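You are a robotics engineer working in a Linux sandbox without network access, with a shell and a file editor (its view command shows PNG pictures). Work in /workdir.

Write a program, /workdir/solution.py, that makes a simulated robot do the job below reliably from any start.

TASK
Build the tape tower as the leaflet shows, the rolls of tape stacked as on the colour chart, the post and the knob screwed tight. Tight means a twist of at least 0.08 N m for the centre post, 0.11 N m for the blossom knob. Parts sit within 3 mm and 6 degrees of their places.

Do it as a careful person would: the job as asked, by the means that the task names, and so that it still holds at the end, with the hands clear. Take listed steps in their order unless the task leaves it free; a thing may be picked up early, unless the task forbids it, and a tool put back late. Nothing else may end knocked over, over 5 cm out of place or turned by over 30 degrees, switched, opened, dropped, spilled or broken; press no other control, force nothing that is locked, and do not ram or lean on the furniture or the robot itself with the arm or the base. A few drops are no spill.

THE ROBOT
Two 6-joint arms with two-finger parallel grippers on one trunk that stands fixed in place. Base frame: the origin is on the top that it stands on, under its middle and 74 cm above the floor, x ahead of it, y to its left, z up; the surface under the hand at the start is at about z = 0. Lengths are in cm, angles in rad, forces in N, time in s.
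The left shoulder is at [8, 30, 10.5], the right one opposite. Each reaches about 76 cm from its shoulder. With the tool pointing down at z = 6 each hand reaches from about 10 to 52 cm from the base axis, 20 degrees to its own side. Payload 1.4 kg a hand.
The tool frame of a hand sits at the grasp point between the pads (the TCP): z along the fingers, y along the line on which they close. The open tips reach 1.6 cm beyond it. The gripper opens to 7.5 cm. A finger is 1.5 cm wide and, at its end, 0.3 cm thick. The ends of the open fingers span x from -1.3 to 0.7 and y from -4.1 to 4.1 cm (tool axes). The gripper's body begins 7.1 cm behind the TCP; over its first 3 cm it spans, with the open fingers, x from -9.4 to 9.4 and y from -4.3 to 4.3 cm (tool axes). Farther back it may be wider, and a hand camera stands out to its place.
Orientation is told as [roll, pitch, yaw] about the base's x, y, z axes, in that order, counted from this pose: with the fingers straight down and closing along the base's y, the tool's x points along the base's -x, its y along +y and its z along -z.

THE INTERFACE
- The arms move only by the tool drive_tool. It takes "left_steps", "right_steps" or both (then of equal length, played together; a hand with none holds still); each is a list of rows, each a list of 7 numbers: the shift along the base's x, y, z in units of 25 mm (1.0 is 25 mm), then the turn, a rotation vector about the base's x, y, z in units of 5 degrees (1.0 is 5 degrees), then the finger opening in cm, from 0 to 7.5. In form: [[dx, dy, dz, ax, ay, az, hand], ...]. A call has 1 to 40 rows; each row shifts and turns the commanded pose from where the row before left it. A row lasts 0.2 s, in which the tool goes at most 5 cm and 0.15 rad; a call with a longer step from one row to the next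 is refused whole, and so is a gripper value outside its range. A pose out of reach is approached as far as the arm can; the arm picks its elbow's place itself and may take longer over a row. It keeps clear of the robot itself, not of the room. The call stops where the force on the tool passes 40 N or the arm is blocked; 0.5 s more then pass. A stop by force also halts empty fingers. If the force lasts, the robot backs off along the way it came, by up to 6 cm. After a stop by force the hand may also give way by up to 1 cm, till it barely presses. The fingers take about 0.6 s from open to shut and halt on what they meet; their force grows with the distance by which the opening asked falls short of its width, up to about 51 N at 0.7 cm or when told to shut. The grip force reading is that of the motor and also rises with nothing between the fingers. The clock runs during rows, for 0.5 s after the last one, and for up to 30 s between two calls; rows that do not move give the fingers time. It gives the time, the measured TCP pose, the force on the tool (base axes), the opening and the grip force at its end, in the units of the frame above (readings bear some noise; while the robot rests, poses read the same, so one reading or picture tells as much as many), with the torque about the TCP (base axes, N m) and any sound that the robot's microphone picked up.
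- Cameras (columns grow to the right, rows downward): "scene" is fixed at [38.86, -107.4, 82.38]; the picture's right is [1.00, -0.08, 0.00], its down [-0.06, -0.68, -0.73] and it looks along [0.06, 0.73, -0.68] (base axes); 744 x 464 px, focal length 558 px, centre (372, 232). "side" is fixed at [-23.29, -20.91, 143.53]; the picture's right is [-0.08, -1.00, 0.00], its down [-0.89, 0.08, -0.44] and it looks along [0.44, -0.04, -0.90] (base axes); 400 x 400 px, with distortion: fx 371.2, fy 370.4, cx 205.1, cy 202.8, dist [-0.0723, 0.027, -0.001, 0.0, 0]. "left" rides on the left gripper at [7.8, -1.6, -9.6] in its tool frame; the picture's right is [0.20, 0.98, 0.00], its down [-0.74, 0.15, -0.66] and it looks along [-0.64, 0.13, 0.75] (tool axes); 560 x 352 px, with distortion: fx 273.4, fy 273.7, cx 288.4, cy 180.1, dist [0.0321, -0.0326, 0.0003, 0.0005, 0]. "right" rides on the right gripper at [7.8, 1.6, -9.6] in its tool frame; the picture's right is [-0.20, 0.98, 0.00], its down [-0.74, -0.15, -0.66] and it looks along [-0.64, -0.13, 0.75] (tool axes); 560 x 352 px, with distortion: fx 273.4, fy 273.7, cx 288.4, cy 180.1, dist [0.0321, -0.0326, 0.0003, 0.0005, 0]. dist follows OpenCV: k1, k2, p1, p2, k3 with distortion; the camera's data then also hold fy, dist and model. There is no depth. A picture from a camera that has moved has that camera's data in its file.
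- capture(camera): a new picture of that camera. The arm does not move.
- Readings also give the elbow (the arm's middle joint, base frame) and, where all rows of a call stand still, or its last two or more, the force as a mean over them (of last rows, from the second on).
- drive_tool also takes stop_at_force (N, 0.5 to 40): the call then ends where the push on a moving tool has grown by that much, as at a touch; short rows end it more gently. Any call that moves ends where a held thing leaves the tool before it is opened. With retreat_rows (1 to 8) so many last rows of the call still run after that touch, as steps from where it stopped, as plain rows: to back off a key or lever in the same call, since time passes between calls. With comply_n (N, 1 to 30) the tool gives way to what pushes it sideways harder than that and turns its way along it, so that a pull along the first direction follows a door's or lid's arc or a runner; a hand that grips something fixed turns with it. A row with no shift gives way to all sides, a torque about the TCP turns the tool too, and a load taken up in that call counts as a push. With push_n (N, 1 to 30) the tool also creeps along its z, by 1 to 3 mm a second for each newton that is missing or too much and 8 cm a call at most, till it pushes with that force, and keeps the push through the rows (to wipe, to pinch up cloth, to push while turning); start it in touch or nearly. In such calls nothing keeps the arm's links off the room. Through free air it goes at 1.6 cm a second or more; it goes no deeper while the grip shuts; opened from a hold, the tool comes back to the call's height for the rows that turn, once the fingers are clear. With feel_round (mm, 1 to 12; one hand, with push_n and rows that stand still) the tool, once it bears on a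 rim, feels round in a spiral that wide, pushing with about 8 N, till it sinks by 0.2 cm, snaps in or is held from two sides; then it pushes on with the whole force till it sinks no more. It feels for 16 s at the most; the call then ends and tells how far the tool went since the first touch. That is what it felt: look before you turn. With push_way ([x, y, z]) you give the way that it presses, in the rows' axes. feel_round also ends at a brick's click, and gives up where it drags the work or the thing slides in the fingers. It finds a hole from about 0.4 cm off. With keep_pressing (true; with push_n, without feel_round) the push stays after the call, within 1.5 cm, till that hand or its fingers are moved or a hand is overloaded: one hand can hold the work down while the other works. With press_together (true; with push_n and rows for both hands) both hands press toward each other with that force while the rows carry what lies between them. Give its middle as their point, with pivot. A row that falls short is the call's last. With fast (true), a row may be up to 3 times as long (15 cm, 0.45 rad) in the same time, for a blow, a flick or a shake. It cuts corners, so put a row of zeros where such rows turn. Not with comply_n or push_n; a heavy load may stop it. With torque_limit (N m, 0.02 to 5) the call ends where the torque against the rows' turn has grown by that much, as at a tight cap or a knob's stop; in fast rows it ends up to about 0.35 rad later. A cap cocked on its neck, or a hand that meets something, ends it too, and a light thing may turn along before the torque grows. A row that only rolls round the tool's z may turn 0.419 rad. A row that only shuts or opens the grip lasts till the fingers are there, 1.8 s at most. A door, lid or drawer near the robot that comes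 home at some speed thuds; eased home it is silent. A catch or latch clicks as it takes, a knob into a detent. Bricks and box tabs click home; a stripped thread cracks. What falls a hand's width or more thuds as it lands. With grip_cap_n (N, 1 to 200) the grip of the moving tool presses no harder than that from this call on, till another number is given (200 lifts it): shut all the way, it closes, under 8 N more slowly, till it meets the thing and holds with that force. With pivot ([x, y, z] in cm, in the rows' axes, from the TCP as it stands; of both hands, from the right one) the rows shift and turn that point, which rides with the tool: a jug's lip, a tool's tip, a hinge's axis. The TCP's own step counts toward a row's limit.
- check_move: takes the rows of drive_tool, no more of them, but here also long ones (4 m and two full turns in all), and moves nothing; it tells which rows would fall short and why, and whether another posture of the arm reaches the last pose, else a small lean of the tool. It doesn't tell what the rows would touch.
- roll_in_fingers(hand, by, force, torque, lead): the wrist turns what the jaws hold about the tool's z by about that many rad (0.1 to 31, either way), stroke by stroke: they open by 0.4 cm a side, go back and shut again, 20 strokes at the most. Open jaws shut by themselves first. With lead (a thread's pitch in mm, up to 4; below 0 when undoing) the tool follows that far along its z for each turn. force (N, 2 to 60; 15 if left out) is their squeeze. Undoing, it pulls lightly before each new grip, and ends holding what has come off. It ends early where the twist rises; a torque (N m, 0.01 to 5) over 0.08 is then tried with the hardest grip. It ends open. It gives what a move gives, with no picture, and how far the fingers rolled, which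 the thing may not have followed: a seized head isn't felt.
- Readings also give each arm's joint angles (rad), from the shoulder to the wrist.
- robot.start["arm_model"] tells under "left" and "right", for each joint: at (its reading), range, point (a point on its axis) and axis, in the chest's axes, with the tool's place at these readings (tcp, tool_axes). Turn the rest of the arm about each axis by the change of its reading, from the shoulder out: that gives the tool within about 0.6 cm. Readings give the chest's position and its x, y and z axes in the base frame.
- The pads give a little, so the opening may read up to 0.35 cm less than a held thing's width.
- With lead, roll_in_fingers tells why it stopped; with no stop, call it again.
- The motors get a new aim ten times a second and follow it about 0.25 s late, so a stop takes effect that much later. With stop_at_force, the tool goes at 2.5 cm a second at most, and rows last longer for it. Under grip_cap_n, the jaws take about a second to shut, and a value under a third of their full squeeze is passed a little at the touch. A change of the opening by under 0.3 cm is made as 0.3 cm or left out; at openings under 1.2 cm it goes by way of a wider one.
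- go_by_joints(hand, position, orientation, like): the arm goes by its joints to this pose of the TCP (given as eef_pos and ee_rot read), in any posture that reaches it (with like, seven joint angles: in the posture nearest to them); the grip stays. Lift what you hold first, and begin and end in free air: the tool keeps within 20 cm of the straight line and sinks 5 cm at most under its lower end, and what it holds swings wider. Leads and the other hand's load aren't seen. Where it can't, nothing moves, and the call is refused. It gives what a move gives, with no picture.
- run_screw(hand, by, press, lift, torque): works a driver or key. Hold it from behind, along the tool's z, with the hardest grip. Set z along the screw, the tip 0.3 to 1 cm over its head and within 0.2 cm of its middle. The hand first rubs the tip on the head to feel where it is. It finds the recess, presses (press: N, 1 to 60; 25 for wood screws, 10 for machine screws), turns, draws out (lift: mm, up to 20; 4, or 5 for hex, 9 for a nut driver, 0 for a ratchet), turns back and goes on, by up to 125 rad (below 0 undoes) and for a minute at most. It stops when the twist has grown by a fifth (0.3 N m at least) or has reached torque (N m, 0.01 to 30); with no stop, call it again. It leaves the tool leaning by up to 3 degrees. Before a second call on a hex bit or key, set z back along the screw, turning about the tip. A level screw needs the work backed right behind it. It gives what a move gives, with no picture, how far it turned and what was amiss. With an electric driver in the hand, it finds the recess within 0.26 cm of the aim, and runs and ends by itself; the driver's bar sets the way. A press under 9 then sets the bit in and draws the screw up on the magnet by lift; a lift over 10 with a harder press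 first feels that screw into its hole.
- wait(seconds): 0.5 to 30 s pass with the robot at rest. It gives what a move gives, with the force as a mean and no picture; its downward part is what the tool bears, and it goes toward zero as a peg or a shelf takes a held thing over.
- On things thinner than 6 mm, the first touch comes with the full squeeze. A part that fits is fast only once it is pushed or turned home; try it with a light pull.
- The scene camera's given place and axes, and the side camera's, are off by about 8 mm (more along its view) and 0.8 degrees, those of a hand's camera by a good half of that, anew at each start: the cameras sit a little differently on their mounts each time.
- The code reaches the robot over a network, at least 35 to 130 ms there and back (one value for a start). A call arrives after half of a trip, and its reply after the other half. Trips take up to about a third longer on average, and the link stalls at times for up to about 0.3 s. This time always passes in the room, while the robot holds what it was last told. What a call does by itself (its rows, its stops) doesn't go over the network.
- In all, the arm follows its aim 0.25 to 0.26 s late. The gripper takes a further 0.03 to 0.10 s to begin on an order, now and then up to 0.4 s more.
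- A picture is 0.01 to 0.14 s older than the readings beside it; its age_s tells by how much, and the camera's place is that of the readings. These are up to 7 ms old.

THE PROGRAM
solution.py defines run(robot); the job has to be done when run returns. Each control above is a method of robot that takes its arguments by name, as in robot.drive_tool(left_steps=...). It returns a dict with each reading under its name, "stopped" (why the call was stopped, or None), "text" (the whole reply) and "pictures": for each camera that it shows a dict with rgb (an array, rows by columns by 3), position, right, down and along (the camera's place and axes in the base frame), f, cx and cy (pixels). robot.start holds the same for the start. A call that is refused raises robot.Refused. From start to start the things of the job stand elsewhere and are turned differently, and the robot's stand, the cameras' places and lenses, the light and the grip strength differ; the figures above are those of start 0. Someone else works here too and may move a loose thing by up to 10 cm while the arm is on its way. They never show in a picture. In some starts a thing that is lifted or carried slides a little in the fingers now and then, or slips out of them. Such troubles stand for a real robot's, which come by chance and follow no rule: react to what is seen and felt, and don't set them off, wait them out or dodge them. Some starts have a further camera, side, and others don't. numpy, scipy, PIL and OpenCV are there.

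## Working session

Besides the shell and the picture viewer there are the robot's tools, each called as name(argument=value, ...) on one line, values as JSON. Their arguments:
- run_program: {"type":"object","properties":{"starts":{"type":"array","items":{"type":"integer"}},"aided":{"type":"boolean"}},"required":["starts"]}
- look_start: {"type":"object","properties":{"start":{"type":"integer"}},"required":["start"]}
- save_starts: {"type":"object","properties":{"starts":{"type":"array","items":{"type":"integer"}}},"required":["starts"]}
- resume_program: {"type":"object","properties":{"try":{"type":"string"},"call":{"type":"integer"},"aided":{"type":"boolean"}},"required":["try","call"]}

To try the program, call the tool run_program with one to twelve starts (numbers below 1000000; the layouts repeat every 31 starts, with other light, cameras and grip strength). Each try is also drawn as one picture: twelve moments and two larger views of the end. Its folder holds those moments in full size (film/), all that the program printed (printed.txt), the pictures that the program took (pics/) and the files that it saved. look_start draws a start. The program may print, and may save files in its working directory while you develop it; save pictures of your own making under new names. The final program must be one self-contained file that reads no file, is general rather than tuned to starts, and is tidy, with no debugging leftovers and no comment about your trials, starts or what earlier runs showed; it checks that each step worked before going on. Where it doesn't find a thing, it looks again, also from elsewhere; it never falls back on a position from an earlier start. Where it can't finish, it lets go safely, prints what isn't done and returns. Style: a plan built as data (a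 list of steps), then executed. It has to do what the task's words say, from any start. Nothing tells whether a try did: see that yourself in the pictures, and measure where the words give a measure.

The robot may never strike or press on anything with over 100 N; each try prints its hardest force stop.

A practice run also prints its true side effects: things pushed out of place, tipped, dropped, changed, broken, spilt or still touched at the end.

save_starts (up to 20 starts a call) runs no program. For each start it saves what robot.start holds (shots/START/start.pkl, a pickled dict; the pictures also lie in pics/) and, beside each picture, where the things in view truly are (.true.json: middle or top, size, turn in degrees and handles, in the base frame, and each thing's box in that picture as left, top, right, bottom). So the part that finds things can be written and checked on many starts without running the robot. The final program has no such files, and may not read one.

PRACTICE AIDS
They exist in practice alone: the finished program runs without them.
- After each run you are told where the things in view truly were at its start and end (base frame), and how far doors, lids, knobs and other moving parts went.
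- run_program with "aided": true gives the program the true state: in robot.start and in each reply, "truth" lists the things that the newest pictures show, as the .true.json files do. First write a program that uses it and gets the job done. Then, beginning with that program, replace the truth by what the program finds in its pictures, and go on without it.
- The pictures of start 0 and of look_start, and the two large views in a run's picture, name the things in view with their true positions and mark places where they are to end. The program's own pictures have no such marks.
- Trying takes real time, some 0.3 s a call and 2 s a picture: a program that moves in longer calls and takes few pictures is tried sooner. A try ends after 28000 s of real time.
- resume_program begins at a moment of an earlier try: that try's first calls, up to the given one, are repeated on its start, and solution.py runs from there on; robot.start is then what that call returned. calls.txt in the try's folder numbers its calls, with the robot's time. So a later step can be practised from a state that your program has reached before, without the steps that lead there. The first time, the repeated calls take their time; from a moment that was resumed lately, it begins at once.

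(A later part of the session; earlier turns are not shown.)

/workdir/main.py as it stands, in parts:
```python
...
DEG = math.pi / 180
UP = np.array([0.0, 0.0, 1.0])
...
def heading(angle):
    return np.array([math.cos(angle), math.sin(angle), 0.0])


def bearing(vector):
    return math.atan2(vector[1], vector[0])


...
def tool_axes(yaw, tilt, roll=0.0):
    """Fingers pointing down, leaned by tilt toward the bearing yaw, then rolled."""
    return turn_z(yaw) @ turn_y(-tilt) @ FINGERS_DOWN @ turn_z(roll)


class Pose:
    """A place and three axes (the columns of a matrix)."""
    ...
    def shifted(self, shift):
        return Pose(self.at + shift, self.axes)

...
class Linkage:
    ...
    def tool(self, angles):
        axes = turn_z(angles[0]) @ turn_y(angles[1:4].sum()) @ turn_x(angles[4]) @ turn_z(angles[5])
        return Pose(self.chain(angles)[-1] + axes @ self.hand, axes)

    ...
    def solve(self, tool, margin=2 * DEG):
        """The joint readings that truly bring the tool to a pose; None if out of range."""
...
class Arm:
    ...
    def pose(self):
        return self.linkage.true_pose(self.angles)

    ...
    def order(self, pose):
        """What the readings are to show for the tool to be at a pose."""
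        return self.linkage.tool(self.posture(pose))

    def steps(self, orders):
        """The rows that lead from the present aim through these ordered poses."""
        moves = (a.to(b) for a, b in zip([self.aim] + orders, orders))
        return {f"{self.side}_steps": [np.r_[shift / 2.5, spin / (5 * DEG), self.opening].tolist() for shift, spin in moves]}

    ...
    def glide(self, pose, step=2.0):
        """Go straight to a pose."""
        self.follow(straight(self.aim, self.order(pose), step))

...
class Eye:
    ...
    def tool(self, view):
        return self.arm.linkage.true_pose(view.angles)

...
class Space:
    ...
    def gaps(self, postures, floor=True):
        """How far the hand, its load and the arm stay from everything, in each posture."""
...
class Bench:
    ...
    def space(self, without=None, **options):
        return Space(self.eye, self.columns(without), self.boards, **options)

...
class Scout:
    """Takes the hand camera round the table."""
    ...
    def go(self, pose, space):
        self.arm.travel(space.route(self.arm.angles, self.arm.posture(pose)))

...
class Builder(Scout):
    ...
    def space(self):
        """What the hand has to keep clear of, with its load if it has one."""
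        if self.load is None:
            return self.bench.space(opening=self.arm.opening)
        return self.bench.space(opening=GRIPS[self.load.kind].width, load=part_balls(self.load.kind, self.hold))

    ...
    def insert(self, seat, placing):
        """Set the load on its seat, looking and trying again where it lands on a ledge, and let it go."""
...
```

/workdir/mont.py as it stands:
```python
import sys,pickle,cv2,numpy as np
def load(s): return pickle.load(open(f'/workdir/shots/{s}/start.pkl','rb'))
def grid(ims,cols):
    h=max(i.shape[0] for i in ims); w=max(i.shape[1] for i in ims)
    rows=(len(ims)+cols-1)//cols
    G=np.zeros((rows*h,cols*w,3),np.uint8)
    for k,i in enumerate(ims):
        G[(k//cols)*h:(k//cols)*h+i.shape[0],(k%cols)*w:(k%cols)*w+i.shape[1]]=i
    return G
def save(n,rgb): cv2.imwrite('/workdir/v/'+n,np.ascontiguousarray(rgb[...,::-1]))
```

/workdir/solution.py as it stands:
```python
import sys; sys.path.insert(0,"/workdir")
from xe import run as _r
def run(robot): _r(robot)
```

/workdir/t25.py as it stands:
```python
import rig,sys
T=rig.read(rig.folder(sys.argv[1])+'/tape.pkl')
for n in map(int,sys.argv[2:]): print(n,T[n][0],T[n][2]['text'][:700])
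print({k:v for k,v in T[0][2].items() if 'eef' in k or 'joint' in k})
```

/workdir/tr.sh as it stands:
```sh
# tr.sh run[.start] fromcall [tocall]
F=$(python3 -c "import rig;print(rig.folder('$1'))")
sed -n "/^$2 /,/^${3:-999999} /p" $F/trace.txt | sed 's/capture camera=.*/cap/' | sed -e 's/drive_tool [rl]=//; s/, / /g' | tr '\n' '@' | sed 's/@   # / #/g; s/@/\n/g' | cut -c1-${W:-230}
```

```bash
cd /workdir && python3 t25.py 34.5 28 29 30 34 35 | cut -c1-330; W=200 sh tr.sh 34.13 28 48 | cut -c1-200; W=200 sh tr.sh 34.29 28 38 | cut -c1-200; cat pics.py
```

```text
28 check_move left hand would fall short: row 5 (row 5: the arm would meet the robot's body; short by 2.1 cm and 0.0 rad; no clear posture reaches the last pose from here; it does with the tool turned by [0.122, 0.471, -0.175] rad about the base axes)
29 check_move left hand would fall short: row 5 (row 5: the arm would meet the robot's body; short by 2.0 cm and 0.0 rad; no clear posture reaches the last pose from here; it does with the tool turned by [0.122, 0.489, -0.14] rad about the base axes)
30 check_move left hand would fall short: row 5 (row 5: the arm would meet the robot's body; short by 2.2 cm and 0.0 rad; no clear posture reaches the last pose from here)
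34 check_move left hand would fall short: row 5 (row 5: the arm would meet the robot's body; short by 2.0 cm and 0.0 rad; no clear posture reaches the last pose from here; it does with the tool turned by [0.122, 0.489, -0.14] rad about the base axes)
35 check_move left hand would fall short: row 5 (row 5: the arm would meet the robot's body; short by 2.2 cm and 0.0 rad; no clear posture reaches the last pose from here)
{'left_eef_pos': [39.67, 29.67, 11.28], 'left_joint angles': [0.007, 0.449, 0.0, 1.325, 1.393, 1.566, 0.005], 'right_eef_pos': [39.79, -29.67, 11.98], 'right_joint angles': [0.007, 0.459, 0.0, 1.285, 1.426, 1.567, 0.007]}
28 check_move r=n12 d[59.06 -34.73 -12.81] r[67.9 -4.7 -202.4] w0.0 #haul roll [ 73.11 -46.34  -0.  ] [-10.05  -0.23  -0.  ] [ 0.77  0.02 -0.64]
29 n37 d[54.47 -34.79 -6.9] r[67.7 -4.8 -202.5] w0.0 -> t92.4 [66.65 -46.78 8.32] F[-5.0 2.6 -1.1] T[-0.04 0.02 -0.01] w0.0/36.9
30 cap #hover True [-0.31  0.14 -0.  ]
31 n4 d[3.52 0.19 -4.93] r[0.0 -0.1 -0.0] w0.0 -> t94.1 [70.37 -46.82 3.58] F[-11.8 5.0 -0.2] T[-0.02 -0.06 0.02] w0.0/37.5
32 n2 d[0.89 0.08 -1.19] r[0.1 0.1 -0.4] w0.0 -> t95.1 [71.26 -46.58 2.15] F[-5.5 1.7 -0.3] T[0.01 0.05 0.04] w0.0/37.0
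33 n1 d[0.01 -0.17 -0.36] r[0.1 0.2 -0.0] w0.0 -> t95.8 [71.44 -46.8 2.01] F[-4.1 1.4 1.1] T[-0.04 0.0 0.04] w0.0/37.5
34 n17 d[-10.05 -0.23 0.0] r[0.0 0.0 0.0] w0.0 -> t99.8 [61.33 -46.82 1.34] F[3.0 -1.5 -1.0] T[0.02 0.03 -0.04] w0.0/36.9
35 n4 d[-3.82 0.22 4.68] r[0.3 0.7 -0.2] w0.0 -> t101.2 [57.75 -46.76 6.26] F[2.5 -1.5 -0.5] T[-0.07 -0.04 -0.01] w0.0/36.9
36 cap
37 check_move r=n10 d[12.15 1.36 -3.33] r[-117.6 50.2 81.8] w0.0 #haul roll [ 70.74 -46.19  -0.  ] [-5.55  5.37 -0.  ] [ 0.55 -0.53 -0.64]
38 n29 d[8.87 4.55 2.61] r[-117.7 50.3 81.7] w0.0 -> t108.9 [66.48 -42.24 9.23] F[3.1 0.6 1.1] T[0.02 0.04 0.04] w0.0/36.9
39 cap #hover True [-0.03  0.15 -0.  ]
40 n4 d[2.71 -2.51 -4.95] r[-0.0 -0.0 -0.0] w0.0 -> t110.8 [69.12 -44.75 4.35] F[-8.0 0.8 0.0] T[-0.01 -0.04 -0.06] w0.0/36.6
41 n2 d[0.53 -0.59 -1.19] r[-0.0 0.3 0.2] w0.0 -> t111.7 [69.77 -45.19 3.29] F[-3.9 0.1 1.3] T[0.01 -0.07 0.02] w0.0/37.0
42 n1 d[-0.11 -0.15 -0.73] r[0.0 0.1 -0.2] w0.0 -> t112.5 [69.83 -45.45 2.72] F[-1.7 -0.4 0.5] T[0.04 -0.04 -0.02] w0.0/36.6
43 n13 d[-5.55 5.37 0.0] r[0.0 0.0 0.0] w0.0 -> t115.7 [63.86 -40.24 1.54] F[-6.2 -1.5 0.6] T[0.02 -0.04 0.09] w0.0/36.9
44 n3 d[-2.81 2.59 4.47] r[0.1 0.7 0.1] w0.0 -> t116.9 [61.07 -37.57 6.08] F[-5.0 -0.8 -1.1] T[-0.05 -0.07 0.03] w0.0/37.5
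45 cap
46 check_move r=n6 d[1.09 -9.4 -4.17] r[55.0 -15.9 -44.0] w6.6 #fetch green [ 62.75 -46.43  -0.  ] r 59 [-16.14  30.  ]
47 n13 d[-2.52 -8.32 3.27] r[55.1 -15.7 -44.0] w6.6 -> t121.0 [58.76 -45.96 10.06] F[-10.2 3.4 -2.4] T[-0.1 -0.04 0.0] w6.61/0.0
48 cap
28 check_move r=n12 d[62.39 -29.27 -8.87] r[85.9 -4.5 -191.9] w0.0 #haul plate [ 71.84 -40.62  -0.  ] [-7.66 -0.78 -0.  ] [ 0.81  0.08 -0.57]
29 n37 d[57.41 -29.84 -3.08] r[85.4 -4.5 -192.0] w0.0 -> t92.2 [69.74 -41.84 12.24] F[-5.7 4.0 -1.1] T[-0.05 -0.08 0.07] w0.0/44.9
30 cap #hover True [ 1.2   0.06 -0.27]
31 n4 d[5.34 0.55 -5.05] r[0.3 -0.2 0.0] w0.0 -> t93.9 [75.1 -41.42 7.28] F[-12.8 3.0 0.6] T[-0.01 -0.07 0.03] w0.0/45.8
32 n2 d[0.96 0.08 -1.17] r[0.3 -0.1 -0.1] w0.0 -> t94.8 [76.16 -41.47 6.29] F[-9.7 3.2 0.5] T[-0.02 -0.08 0.0] w0.0/44.8
33 n1 d[-0.08 0.13 -0.78] r[0.2 0.5 -0.1] w0.0 -> t95.6 [76.26 -41.4 6.17] F[-5.0 0.9 0.9] T[0.02 -0.02 0.01] w0.0/44.8
34 n13 d[-7.66 -0.78 0.0] r[0.0 0.0 0.0] w0.0 -> t98.7 [68.79 -41.95 5.75] F[2.5 -0.3 0.4] T[0.03 -0.01 -0.01] w0.0/45.5
35 n4 d[-3.89 -0.42 5.64] r[-0.3 -0.9 -0.0] w0.0 -> t100.1 [64.67 -42.43 10.51] F[5.6 -2.6 -2.0] T[0.02 -0.07 -0.02] w0.0/45.3
36 cap
37 check_move r=n6 d[3.65 2.14 -5.75] r[-60.9 29.6 27.6] w5.5 #fetch plate [ 66.08 -39.73  -0.13] r 61 [-24.2  35. ]
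38 n14 d[-0.37 3.94 1.62] r[-60.7 29.8 27.5] w5.5 -> t104.2 [64.21 -38.5 12.53] F[-10.2 1.1 -3.2] T[0.05 -0.07 0.04] w5.48/0.0
import sys,rig
from mont import *
# usage: pics.py run cols n1 n2 ... (negative: from the end among captures; a:b range of call numbers)
T=rig.read(rig.folder(sys.argv[1])+'/tape.pkl'); caps=[i for i,e in enumerate(T) if e[0]=='capture']
sel=[]
for a in sys.argv[3:]:
    if ':' in a: lo,hi=map(int,a.split(':')); sel+=[i for i in caps if lo<=i<=hi]
    else: sel.append(caps[int(a)] if int(a)<0 else int(a))
ims=[]
for i in sel:
    im=list(T[i][2]['pictures'].values())[0]['rgb'].copy()
    if im.shape[1]!=560: im=cv2.resize(im,(560,352),interpolation=cv2.INTER_AREA)
    cv2.putText(im,str(i),(4,16),0,0.6,(255,0,0),2); ims.append(im)
save('a.png',grid(ims,int(sys.argv[2])))
```

```bash
cd /workdir && export OMP_NUM_THREADS=1 OPENBLAS_NUM_THREADS=1 && cat > xk.py <<'EOF'
import sys; sys.path.insert(0,'/workdir')
from main import *
import pickle
def run(robot):
    sc=Scout(robot,'left'); arm=sc.arm; b=sc.bench; out=[]
    arm.glide(Pose([*arm.pose.at[:2],20],tool_axes(0,8*DEG)))
    sc.go(Pose([24,42,14],tool_axes(40*DEG,-5*DEG)),b.space())
    at=np.array([13.7,34.6,0]); radial=bearing(at-sc.foot)
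    for h,depth,op in ((5.3,0,5.2),(5.3,.9,3.6),(2.5,.9,3.6)):
      for spin in range(-120,121,15):
        for tilt in range(-60,21,10):
            ax=tool_axes(radial+spin*DEG,tilt*DEG); tool=Pose(at+UP*h-depth*ax[:,2],ax); a=arm.linkage.solve(tool)
            if a is None: continue
            g=b.space(opening=op).gaps([a],floor=False)[0]
            if g<-5: continue
            arm.opening=op
            try: t=robot.check_move(**arm.steps([arm.order(tool.shifted(heading(radial)*6+UP*2)),arm.order(tool)]))['text']
            except (robot.Refused,Trouble) as e: t='REF '+str(e)
            out.append((h,depth,op,spin,tilt,g,t))
    pickle.dump(out,open('keep.pkl','wb'))
EOF
printf 'import sys; sys.path.insert(0,"/workdir")\nfrom xk import run as _r\ndef run(robot): _r(robot)\n' > solution.py
```

```text
(no output)
```

run_program(starts=[5])

```text
start 5: the program ran to its end; ended at 16 s after 174 calls; force stops 0; side effects: none; picture: runs/035_start5/film.png
truly, at the start (base frame, cm): wooden spindle middle [33.3, 48.1, 3.8], turned -61.0 degrees; wooden spindle middle [44.7, 50.8, 3.8], turned -41.0 degrees; red tape roll middle [10.7, 50.7, 0.8], turned -50.0 degrees; orange tape roll middle [22.0, 4.8, 0.8], turned 176.0 degrees; yellow tape roll middle [32.4, 73.9, 0.8], turned -5.0 degrees; white tape roll middle [2.1, 17.7, 0.8], turned 58.0 degrees; blue tape roll middle [23.0, -8.1, 0.8], turned -46.0 degrees; teal tape roll middle [22.7, 59.7, 0.8], turned -174.0 degrees; green tape roll middle [22.6, 12.0, 0.8], turned -59.0 degrees; grey tape roll middle [21.7, 67.2, 0.8], turned 67.0 degrees; black tape roll middle [43.4, 29.9, 0.8], turned 7.0 degrees; brown tape roll middle [35.2, -10.0, 0.8], turned -33.0 degrees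; purple tape roll middle [13.9, 21.1, 0.8], turned -131.0 degrees; pink tape roll middle [43.2, 22.7, 0.8], turned -95.0 degrees; pink top plate middle [40.7, 6.4, 1.0], turned 80.0 degrees; centre post middle [43.6, 16.8, 4.9], turned -75.0 degrees
truly, at the end (base frame, cm): wooden spindle middle [33.3, 48.1, 3.8], turned -61.0 degrees; wooden spindle middle [44.7, 50.8, 3.8], turned -41.0 degrees; red tape roll middle [10.7, 50.7, 0.8], turned -50.0 degrees; orange tape roll middle [22.0, 4.8, 0.8], turned 176.0 degrees; yellow tape roll middle [32.4, 73.9, 0.8], turned -5.0 degrees; white tape roll middle [2.1, 17.7, 0.8], turned 58.0 degrees; blue tape roll middle [23.0, -8.1, 0.8], turned -46.0 degrees; teal tape roll middle [22.7, 59.7, 0.8], turned -174.0 degrees; green tape roll middle [22.6, 12.0, 0.8], turned -59.0 degrees; grey tape roll middle [21.7, 67.2, 0.8], turned 67.0 degrees; black tape roll middle [43.4, 29.9, 0.8], turned 7.0 degrees; brown tape roll middle [35.2, -10.0, 0.8], turned -33.0 degrees; purple tape roll middle [13.9, 21.1, 0.8], turned -131.0 degrees; pink tape roll middle [43.2, 22.7, 0.8], turned -95.0 degrees; pink top plate middle [40.7, 6.4, 1.0], turned 80.0 degrees; centre post middle [43.6, 16.8, 4.9], turned -75.0 degrees
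```

```bash
cd /workdir && python3 - <<'EOF'
import pickle,re,collections
D=pickle.load(open('runs/035_start5/keep.pkl','rb')); G=collections.defaultdict(dict)
for h,d,op,spin,tilt,g,t in D:
    m=re.search(r'short by ([\d.]+)',t); G[h,d,op][tilt,spin]='%4.1f:%s'%(g,'R  ' if t.startswith('REF') else ('*' if 'row 1' in t else '')+m.group(1) if m else 'OK ')
for k,v in G.items():
    print(k); spins=sorted({s for _,s in v}); print('    ',' '.join('%8d'%s for s in spins))
    for tilt in range(-60,21,10): print('%4d'%tilt,' '.join('%8s'%v.get((tilt,s),'') for s in spins))
EOF
```

```text
(5.3, 0, 5.2)
          -90      -75      -60      -45      -30      -15        0       15       30       45       60       75       90
 -60                            -4.6:OK  -3.9:R   -2.9:R   -1.9:R   -0.7:R    0.6:R    0.4:1.2 -0.2:*3.5  0.3:3.1 -1.9:5.1
 -50 -4.4:3.0 -4.9:0.6                   -4.9:OK  -4.1:OK  -3.0:OK  -1.5:0.8  0.2:1.1  0.6:1.2 -0.1:1.7  0.1:2.9 -3.8:4.8
 -40          -3.6:1.6                                     -4.5:OK  -2.6:0.7 -0.4:1.0  0.9:1.1  0.1:1.5 -1.7:2.7         
 -30          -3.8:2.2 -4.5:0.5                                     -4.2:0.5 -1.2:0.8  1.3:1.1 -0.0:1.6 -3.8:2.3         
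 -20                   -3.4:1.4                                              -2.0:0.6  1.7:1.0 -2.0:1.5                  
 -10                   -4.4:2.2                                              -2.6:0.6 -0.4:1.0 -4.4:2.3                  
   0                                                                         -2.7:0.8 -2.8:1.2                           
  10                                                                         -2.2:0.8                                    
  20                                                                                                                     
(5.3, 0.9, 3.6)
         -105      -90      -75      -60      -45      -30      -15        0       15       30       45       60       75       90      105
 -60                            -4.4:*2.9 -3.6:R                                                 2.3:R    3.0:1.5  2.7:*4.0  0.7:4.7 -3.4:*0.4
 -50 -4.7:4.4 -4.4:2.7 -4.5:OK  -4.5:OK  -4.3:OK  -3.8:OK  -3.0:OK  -1.9:OK  -0.5:OK   1.0:0.7  2.4:0.9  3.1:1.4  2.5:2.7 -1.3:4.6 -4.7:*0.3
 -40          -2.9:3.1 -3.4:1.2 -4.4:OK                    -4.6:OK  -3.4:OK  -1.7:OK   0.4:0.7  2.5:0.9  3.1:1.3  0.6:2.2 -2.9:3.2         
 -30          -4.1:3.2 -1.7:1.8 -4.0:OK                                      -3.2:OK  -0.4:0.5  2.5:0.9  1.9:1.3 -1.1:1.9 -4.1:3.2         
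 -20          -4.8:3.3 -3.0:2.5 -3.0:1.2                                     -4.9:OK  -1.2:0.5  2.6:0.8 -0.3:1.3 -3.0:2.6 -4.8:3.4         
 -10                   -4.7:3.1 -2.5:1.9                                              -1.9:0.5  0.4:0.7 -2.5:2.1 -4.7:3.1                  
   0                            -4.9:2.9                                              -2.0:0.5 -2.1:1.2 -4.9:2.9                           
  10                                     -4.9:2.6                                     -1.6:0.6 -4.9:2.2                                    
  20                                                                                  -4.6:1.6                                             
(2.5, 0.9, 3.6)
         -105      -90      -75      -60      -45      -30      -15        0       15       30       45       60       75       90      105
 -60                   -4.4:OK  -3.2:OK  -2.2:OK  -1.2:OK  -0.2:OK   0.8:OK   1.8:OK   1.9:0.4  1.8:0.9  0.8:1.9  0.1:3.3 -0.2:5.2 -1.8:*0.6
 -50 -4.6:3.7 -4.7:1.4 -4.5:OK  -4.1:OK  -3.6:OK  -2.9:OK  -2.0:OK  -0.9:OK   0.4:OK   1.7:0.5  1.8:1.1  1.4:2.0  1.0:3.2  0.9:5.0 -2.7:*0.6
 -40 -3.5:4.1 -2.9:2.9 -4.0:0.4 -4.9:0.4                   -4.4:OK  -3.2:OK  -1.5:OK   0.4:0.4  1.8:1.2  1.8:2.0  1.6:3.0 -0.3:4.8 -3.5:*0.5
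 -30          -2.7:3.3 -2.8:1.6                                              -3.9:OK  -1.2:0.4  1.6:1.5  1.8:2.2  0.6:3.0 -2.7:4.6         
 -20          -4.4:3.8 -2.2:2.8 -4.5:0.9                                              -2.7:0.6  1.3:1.5  1.2:2.2 -2.2:2.9 -4.4:4.2         
 -10                   -4.5:3.6 -2.9:2.2                                              -3.7:0.9  1.3:1.5 -2.0:2.0 -4.5:3.7                  
   0                            -4.9:3.4                                              -3.7:1.3 -2.1:1.6 -4.9:3.2                           
  10                                                                                  -3.5:1.5                                             
  20                                                                                                                                       
```

```bash
cd /workdir && wc -l src/* && cat build.sh
```

```text
   250 src/p1_base.py
   510 src/p2_vision.py
   196 src/p3_arm.py
   164 src/p4_room.py
   241 src/p5_bench.py
   100 src/p6_look.py
   184 src/p7_plan.py
   379 src/p8_build.py
    51 src/p9_job.py
  2075 total
cd /workdir; cat src/p*.py > main.py; grep -v '#DBG' main.py > final.py
```

```bash
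cd /workdir && cat src/p1_base* src/p3_arm*
```

```text
"""Builds the tape tower: centre post, spindles, rolls, top plate and blossom knob.

The arm nearest to the parts does the work. It first looks round with its hand
camera, which tells both where the parts are and how far its own readings are
off. It then works through a plan, looking before every grip and after every
step. Lengths are in cm, angles in rad, forces in N and twists in N m.
"""
import functools
import heapq
import itertools
import math
from collections import namedtuple
from dataclasses import dataclass, field

import cv2
import numpy as np
from scipy.optimize import least_squares, linear_sum_assignment
from scipy.spatial.transform import Rotation

note = lambda *a: None  #DBG
DEG = math.pi / 180
UP = np.array([0.0, 0.0, 1.0])
FINGERS_DOWN = np.diag([-1.0, 1.0, -1.0])
OPEN = 7.5

# Sizes of the parts.
BASE_RADIUS, BASE_TOP = 7.8, 2.0
PEG_CIRCLE, PEG_RADIUS, PEG_TOP, STUD_TOP = 4.8, 0.47, 3.37, 3.37
POST_RADIUS, SHOULDER, ROD_TOP = 0.95, 6.7, 9.7
SPINDLE_RADIUS, PIN_TOP = 1.32, 7.5
ROLL_RADIUS, ROLL_CORE, ROLL_BORE, ROLL_HEIGHT = 2.04, 1.66, 1.5, 1.5
PLATE_THICKNESS, PLATE_CORNER, HUB_RADIUS, HUB_TOP = 0.5, 1.7, 1.45, 2.0
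KNOB_RADIUS, KNOB_HEIGHT = 1.68, 2.05

# The colour chart: the stacks from the bottom up, in the order of the leaflet.
# Each names its peg; the pegs count anticlockwise, seen from above.
CHART = {
    "back left": (0, ("red", "orange", "yellow", "white")),
    "back right": (2, ("blue", "teal", "green", "grey")),
    "front": (1, ("black", "brown", "purple", "pink")),
}

# How each tape looks beside the table: brightness, warmth and pinkness.
TAPES = {
    "red": (-0.48, 0.68, 0.44), "orange": (-0.26, 0.92, -0.07), "yellow": (-0.06, 0.78, -0.37),
    "white": (0.31, -0.20, 0.02), "blue": (-0.41, -1.05, 0.15), "teal": (-0.27, -0.88, -0.35),
    "green": (-0.44, -0.27, -0.56), "grey": (-0.12, -0.20, 0.03), "black": (-0.85, -0.14, 0.02),
    "brown": (-0.52, 0.34, 0.06), "purple": (-0.27, -0.44, 0.55), "pink": (0.08, 0.00, 0.32),
}


class Trouble(Exception):
    """Something did not go as it should; the step may be tried again."""


# ---------------------------------------------------------------- geometry

def turn(vector):
    return cv2.Rodrigues(np.asarray(vector, float))[0]


def turn_vector(matrix):
    return Rotation.from_matrix(matrix).as_rotvec()


def turn_x(angle):
    c, s = math.cos(angle), math.sin(angle)
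    return np.array([[1, 0, 0], [0, c, -s], [0, s, c]])


def turn_y(angle):
    c, s = math.cos(angle), math.sin(angle)
    return np.array([[c, 0, s], [0, 1, 0], [-s, 0, c]])


def turn_z(angle):
    c, s = math.cos(angle), math.sin(angle)
    return np.array([[c, -s, 0], [s, c, 0], [0, 0, 1]])


def squared(matrix):
    u, _, v = np.linalg.svd(matrix)
    return u @ v


def heading(angle):
    return np.array([math.cos(angle), math.sin(angle), 0.0])


def bearing(vector):
    return math.atan2(vector[1], vector[0])


def wrapped(angle, period=2 * math.pi):
    return (angle + period / 2) % period - period / 2


def length(vector):
    return float(np.linalg.norm(vector))


def apart(a, b):
    """Distance between two places, seen from above."""
    return math.hypot(a[0] - b[0], a[1] - b[1])


def circle(count):
    angles = np.linspace(0, 2 * math.pi, count, endpoint=False)
    return np.stack([np.cos(angles), np.sin(angles), 0 * angles], 1)


def tool_axes(yaw, tilt, roll=0.0):
    """Fingers pointing down, leaned by tilt toward the bearing yaw, then rolled."""
    return turn_z(yaw) @ turn_y(-tilt) @ FINGERS_DOWN @ turn_z(roll)


class Pose:
    """A place and three axes (the columns of a matrix)."""

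    def __init__(self, at=(0, 0, 0), axes=None):
        self.at = np.array(at, float)
        self.axes = np.eye(3) if axes is None else axes

    def __matmul__(self, other):
        return Pose(self.place(other.at), self.axes @ other.axes)

    def place(self, points):
        return np.asarray(points) @ self.axes.T + self.at

    def inverse(self):
        return Pose(-self.at @ self.axes, self.axes.T)

    def shifted(self, shift):
        return Pose(self.at + shift, self.axes)

    def turned(self, vector, pivot=None):
        pivot = self.at if pivot is None else pivot
        matrix = turn(vector)
        return Pose(pivot + matrix @ (self.at - pivot), matrix @ self.axes)

    def to(self, other):
        """The shift and the turn that lead to another pose."""
        return other.at - self.at, turn_vector(other.axes @ self.axes.T)

    @property
    def yaw(self):
        return bearing(self.axes[:, 0])

    @property
    def lean(self):
        return math.acos(np.clip(self.axes[2, 2], -1, 1))


def upright(at, yaw=0.0):
    return Pose(at, turn_z(yaw))


def straight(start, end, step=1.0):
    """Poses along the straight way from one pose to another, without the first."""
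    shift, spin = start.to(end)
    count = max(1, math.ceil(max(length(shift) / step, length(spin) / (0.04 * step))))
    return [start.turned(spin * k / count).shifted(shift * k / count) for k in range(1, count + 1)]


# -------------------------------------------------------------- kinematics

class Linkage:
    """Closed-form kinematics of one arm, with the errors of its readings.

    errors: zero offsets of joints 2 to 6, sag of joints 2 to 4 under the arm's
    weight, two tilts of the foot and its height.
    """

    ERROR_SPREAD = np.array([1.5 * DEG, 1.5 * DEG, 3 * DEG, 3 * DEG, 4 * DEG,
                             0.5 * DEG, 0.5 * DEG, 0.5 * DEG, 1.5 * DEG, 1.5 * DEG, 0.6])

    def __init__(self, model, chest):
        joints = [k for k, (low, high) in enumerate(model["range"]) if high > low]
        points = np.array(model["point"])[joints] + chest
        axes = np.array(model["axis"])[joints]
        tool = Pose(np.array(model["tcp"]) + chest, squared(np.array(model["tool_axes"]).T))
        wrist = points[4] + axes[4] * ((points[5] - points[4]) @ axes[4])
        self.foot = points[0] * [1, 1, 0]
        self.shoulder = (apart(points[1], points[0]), points[1][2])
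        self.links = [length(b - a) for a, b in zip(points[1:4], [points[2], points[3], wrist])]
        self.hand = (tool.at - wrist) @ tool.axes
        self.errors = np.zeros(len(self.ERROR_SPREAD))
        now = self.angles(tool)
        side, frame = heading(now[0] + 90 * DEG), turn_z(now[0]) @ turn_y(now[1:4].sum())
        sense = np.sign((axes * [UP, side, side, side, frame[:, 0], tool.axes[:, 2]]).sum(1))
        room = np.array(model["range"])[joints] - np.array(model["at"])[joints, None]
        self.limits = np.sort(now[:, None] + sense[:, None] * room)

    def angles(self, tool):
        """Joint angles of the ideal arm for a tool pose; None where it is too far."""
        upper, fore, neck = self.links
        wrist = tool.at - tool.axes @ self.hand - self.foot
        swing = bearing(wrist)
        local = turn_z(-swing) @ tool.axes
        pitch = math.atan2(local[0, 2], local[2, 2]) % (2 * math.pi)
        out = math.hypot(wrist[0], wrist[1]) - self.shoulder[0] - neck * math.sin(pitch)
        up = wrist[2] - self.shoulder[1] - neck * math.cos(pitch)
        cosine = (out ** 2 + up ** 2 - upper ** 2 - fore ** 2) / (2 * upper * fore)
        if abs(cosine) > 1.02:
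            return None
        elbow = math.acos(np.clip(cosine, -1, 1))
        lift = math.atan2(out, up) - math.atan2(fore * math.sin(elbow), upper + fore * math.cos(elbow))
        return np.array([swing, lift, elbow, pitch - lift - elbow,
                         -math.asin(np.clip(local[1, 2], -1, 1)), math.atan2(local[1, 0], local[1, 1])])

    def chain(self, angles):
        """Shoulder, elbow, end of the forearm and wrist of the ideal arm."""
        out = heading(angles[0])
        points = [self.foot + out * self.shoulder[0] + UP * self.shoulder[1]]
        for link, pitch in zip(self.links, np.cumsum(angles[1:4])):
            points.append(points[-1] + link * (out * math.sin(pitch) + UP * math.cos(pitch)))
        return points

    def tool(self, angles):
        axes = turn_z(angles[0]) @ turn_y(angles[1:4].sum()) @ turn_x(angles[4]) @ turn_z(angles[5])
        return Pose(self.chain(angles)[-1] + axes @ self.hand, axes)

    def _offsets(self, angles, errors):
        levers = np.sin(np.cumsum(angles[1:4]))
        loads = np.array([levers @ [1.0, 0.7, 0.3], levers @ [0, 0.7, 0.3], levers[2]])
        return np.r_[0, errors[:3] + errors[5:8] * loads, errors[3:5]]

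    def _footing(self, errors):
        return Pose().turned([errors[8], errors[9], 0], self.foot).shifted(UP * errors[10])

    def true_pose(self, angles, errors=None):
        """Where the tool truly is when the joints read these angles."""
        errors = self.errors if errors is None else errors
        return self._footing(errors) @ self.tool(angles + self._offsets(angles, errors))

    def solve(self, tool, margin=2 * DEG):
        """The joint readings that truly bring the tool to a pose; None if out of range."""
        angles = self.angles(self._footing(self.errors).inverse() @ tool)
        if angles is None:
            return None
        angles = angles - self._offsets(angles, self.errors)
        inside = (angles > self.limits[:, 0] + margin) & (angles < self.limits[:, 1] - margin)
        return angles if inside.all() and angles[2] > 4 * DEG + margin else None

    def posture(self, tool):
        """The same, with the tool leaned a little where the joints' ranges ask for that."""
        sideways = heading(bearing(tool.at - self.foot) - 90 * DEG)
        tries = (self.solve(tool.turned(sideways * lean * DEG), 0.3 * DEG) for lean in sorted(range(-8, 17), key=abs))
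        return next((angles for angles in tries if angles is not None), None)



# ----------------------------------------------------------------- the arm

class Arm:
    """One arm. Poses are true ones, as far as the errors of its readings are known."""

    def __init__(self, robot, side):
        self.robot, self.side = robot, side
        self.linkage = Linkage(robot.start["arm_model"][side], np.array(robot.start["chest position"]))
        self.reply = robot.start
        self.opening = OPEN
        self.aim = self.reading

    def read(self, name):
        return self.reply[f"{self.side}_{name}"]

    @property
    def reading(self):
        axes = Rotation.from_euler("xyz", self.read("ee_rot")).as_matrix() @ FINGERS_DOWN
        return Pose(self.read("eef_pos"), axes)

    @property
    def angles(self):
        return self.linkage.angles(self.reading)

    @property
    def pose(self):
        return self.linkage.true_pose(self.angles)

    def posture(self, pose):
        angles = self.linkage.posture(pose)
        if angles is None:
            raise Trouble("out of reach")
        return angles

    def order(self, pose):
        """What the readings are to show for the tool to be at a pose."""
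        return self.linkage.tool(self.posture(pose))

    def steps(self, orders):
        """The rows that lead from the present aim through these ordered poses."""
        moves = (a.to(b) for a, b in zip([self.aim] + orders, orders))
        return {f"{self.side}_steps": [np.r_[shift / 2.5, spin / (5 * DEG), self.opening].tolist() for shift, spin in moves]}

    def can_pass(self, orders):
        """Whether the robot would let the arm go through these ordered poses."""
        return "short" not in self.robot.check_move(**self.steps(orders))["text"]

    def drive(self, orders, **options):
        for first in range(0, len(orders), 40):
            batch = orders[first:first + 40]
            self.reply = self.robot.drive_tool(**self.steps(batch), **options)
            self.aim = batch[-1]
            if self.reply["stopped"]:
                self.aim = self.reading
                raise Trouble(self.reply["stopped"])

    def follow(self, orders):
        """Move through free air, and make sure of having got there."""
        self.drive(orders)
        shift, spin = self.reading.to(self.aim)
        if length(shift) > 2.5 or length(spin) > 6 * DEG:
            self.aim = self.reading
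            raise Trouble("the arm fell short")

    def travel(self, postures):
        orders = [self.linkage.tool(angles) for angles in postures]
        self.follow(straight(self.aim, orders[0], 3.5) + orders[1:])

    def glide(self, pose, step=2.0):
        """Go straight to a pose."""
        self.follow(straight(self.aim, self.order(pose), step))

    def nudge(self, pose, step=1.2):
        """Move by what the readings lack of a pose. This takes up the joints' friction and sag."""
        shift, spin = self.reading.to(self.order(pose))
        self.drive(straight(self.aim, self.aim.turned(spin).shifted(shift), step))

    def settle(self, pose, tolerance=0.15):
        """Nudge till the tool is at a pose; tells how far it still is."""
        for _ in range(4):
            self.nudge(pose)
            if length(self.pose.at - pose.at) < tolerance:
                break
        return length(self.pose.at - pose.at)

    def grip(self, opening, **options):
        self.opening = float(np.clip(opening, 0, OPEN))
        self.drive([self.aim] * 3, **options)
        return self.read("width")


Mark = namedtuple("Mark", "view ray tone")


class Eye:
    """The hand camera of an arm. Rolls seen from two places tell the arm's errors."""

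    MOUNT_SPREAD = np.array([0.5, 0.5, 0.5, 0.4 * DEG, 0.4 * DEG, 0.4 * DEG])

    def __init__(self, arm):
        self.arm = arm
        self.given = arm.reading.inverse() @ View(arm.robot.start["pictures"][arm.side]).given
        self.offset = np.zeros(6)
        self.views, self.marks = [], []
        self.latest, self.learning = None, True
        self.tips = None
        self.table = None

    def mount(self, offset=None):
        offset = self.offset if offset is None else offset
        return self.given.turned(offset[3:]).shifted(offset[:3])

    def look(self):
        view = View(self.arm.robot.capture(camera=self.arm.side)["pictures"][self.arm.side])
        return self.adopt(view, self.arm.read("width"))

    def adopt(self, view, opening):
        view.angles, view.opening = self.arm.linkage.angles(view.given @ self.given.inverse()), opening
        view.pose = self.tool(view) @ self.mount()
        self.latest = view
        if self.learning:
            self.views.append(view)
        if self.table is not None:
            self.develop(view)
        return view

    def tool(self, view):
        return self.arm.linkage.true_pose(view.angles)

    def develop(self, view):
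        view.develop(self.table, [self.mount().inverse().place(piece) for piece in finger_pieces(view.opening)])

    def mark(self, view, seen):
        """Note the ray on which a roll's ring was seen."""
        ray = view.pose.inverse().place(seen.pose.at + UP * ROLL_HEIGHT)
        self.marks.append(Mark(view, ray / length(ray), seen.tone))

    def adjust(self):
        """Learn from the first pictures the table's colour and the errors of the readings."""
        self.table = np.median([view.rgb[:130:3, ::3] for view in self.views], (0, 1, 2))
        self.tips = fingertips(self.views)
        self.calibrate()
        for tolerances in ((40, 15, 5), (15, 5)):
            self.marks = []
            for view in self.views:
                self.develop(view)
                for seen in filter(None, (sighting(view, "roll", guess) for guess in first_guesses(view, "roll"))):
                    self.mark(view, seen)
            self.calibrate(tolerances)
        self.marks = []

    def stop_learning(self):
        self.views, self.marks, self.learning = [], [], False

    def _places(self, cameras):
        """Where each mark's ray meets the height of the rings, and the ray itself."""
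        starts = np.array([cameras[mark.view].at for mark in self.marks]).reshape(-1, 3)
        rays = np.array([cameras[mark.view].axes @ mark.ray for mark in self.marks]).reshape(-1, 3)
        rays = rays * (starts[:, 2:] - ROLL_HEIGHT) / np.maximum(-rays[:, 2:], 0.05)
        return (starts + rays)[:, :2], rays

    def _pairs(self, tolerance):
        """Pairs of marks that are likely the same roll, with weights that turn cm into pixels."""
        places, rays = self._places({mark.view: mark.view.pose for mark in self.marks})
        lengths = np.linalg.norm(rays, axis=1)
        slant = rays[:, :2] / rays[:, 2:]
        spreads = (lengths / 270)[:, None, None] ** 2 * (np.eye(2) + slant[:, :, None] * slant[:, None])
        first, second = np.triu_indices(len(places), 1)
        weights = np.linalg.inv(np.linalg.cholesky(spreads[first] + spreads[second] + 0.02 ** 2 * np.eye(2)))
        gaps = np.linalg.norm(np.einsum("nij,nj->ni", weights, places[first] - places[second]), axis=1)
        tones = np.array([mark.tone for mark in self.marks]).reshape(-1, 3)
        alike = (gaps < tolerance) & (np.linalg.norm(tones[first] - tones[second], axis=1) < 0.3)
        return first[alike], second[alike], weights[alike]

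    def calibrate(self, tolerances=(5,)):
        """Fit the errors of the readings and the camera's mount to the marks and the fingertips."""
        linkage, views = self.arm.linkage, {mark.view for mark in self.marks}
        spread = np.r_[self.MOUNT_SPREAD, linkage.ERROR_SPREAD]
        corners = (TIP + [0, OPEN / 2, 0]) * [[1, -1, 1], [1, 1, 1]]

        def misses(x, first, second, weights, scale):
            mount = self.mount(x[:6] * spread[:6])
            places, _ = self._places({v: linkage.true_pose(v.angles, x[6:] * spread[6:]) @ mount for v in views})
            gaps = np.einsum("nij,nj->ni", weights, places[first] - places[second])
            size = (gaps ** 2).sum(1, keepdims=True) / scale ** 2 + 1e-9
            tips = (self.views[0].project(corners, mount) - self.tips).ravel()
            return np.r_[x, tips / 1.2, (gaps * np.sqrt(np.log1p(size) / size)).ravel()]

        for tolerance in tolerances:
            x = least_squares(misses, np.r_[self.offset, linkage.errors] / spread, max_nfev=12,
                              args=(*self._pairs(tolerance), tolerance / 5)).x * spread
            self.offset, linkage.errors = x[:6], x[6:]
            for view in self.views:
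                view.pose = self.tool(view) @ self.mount()
```

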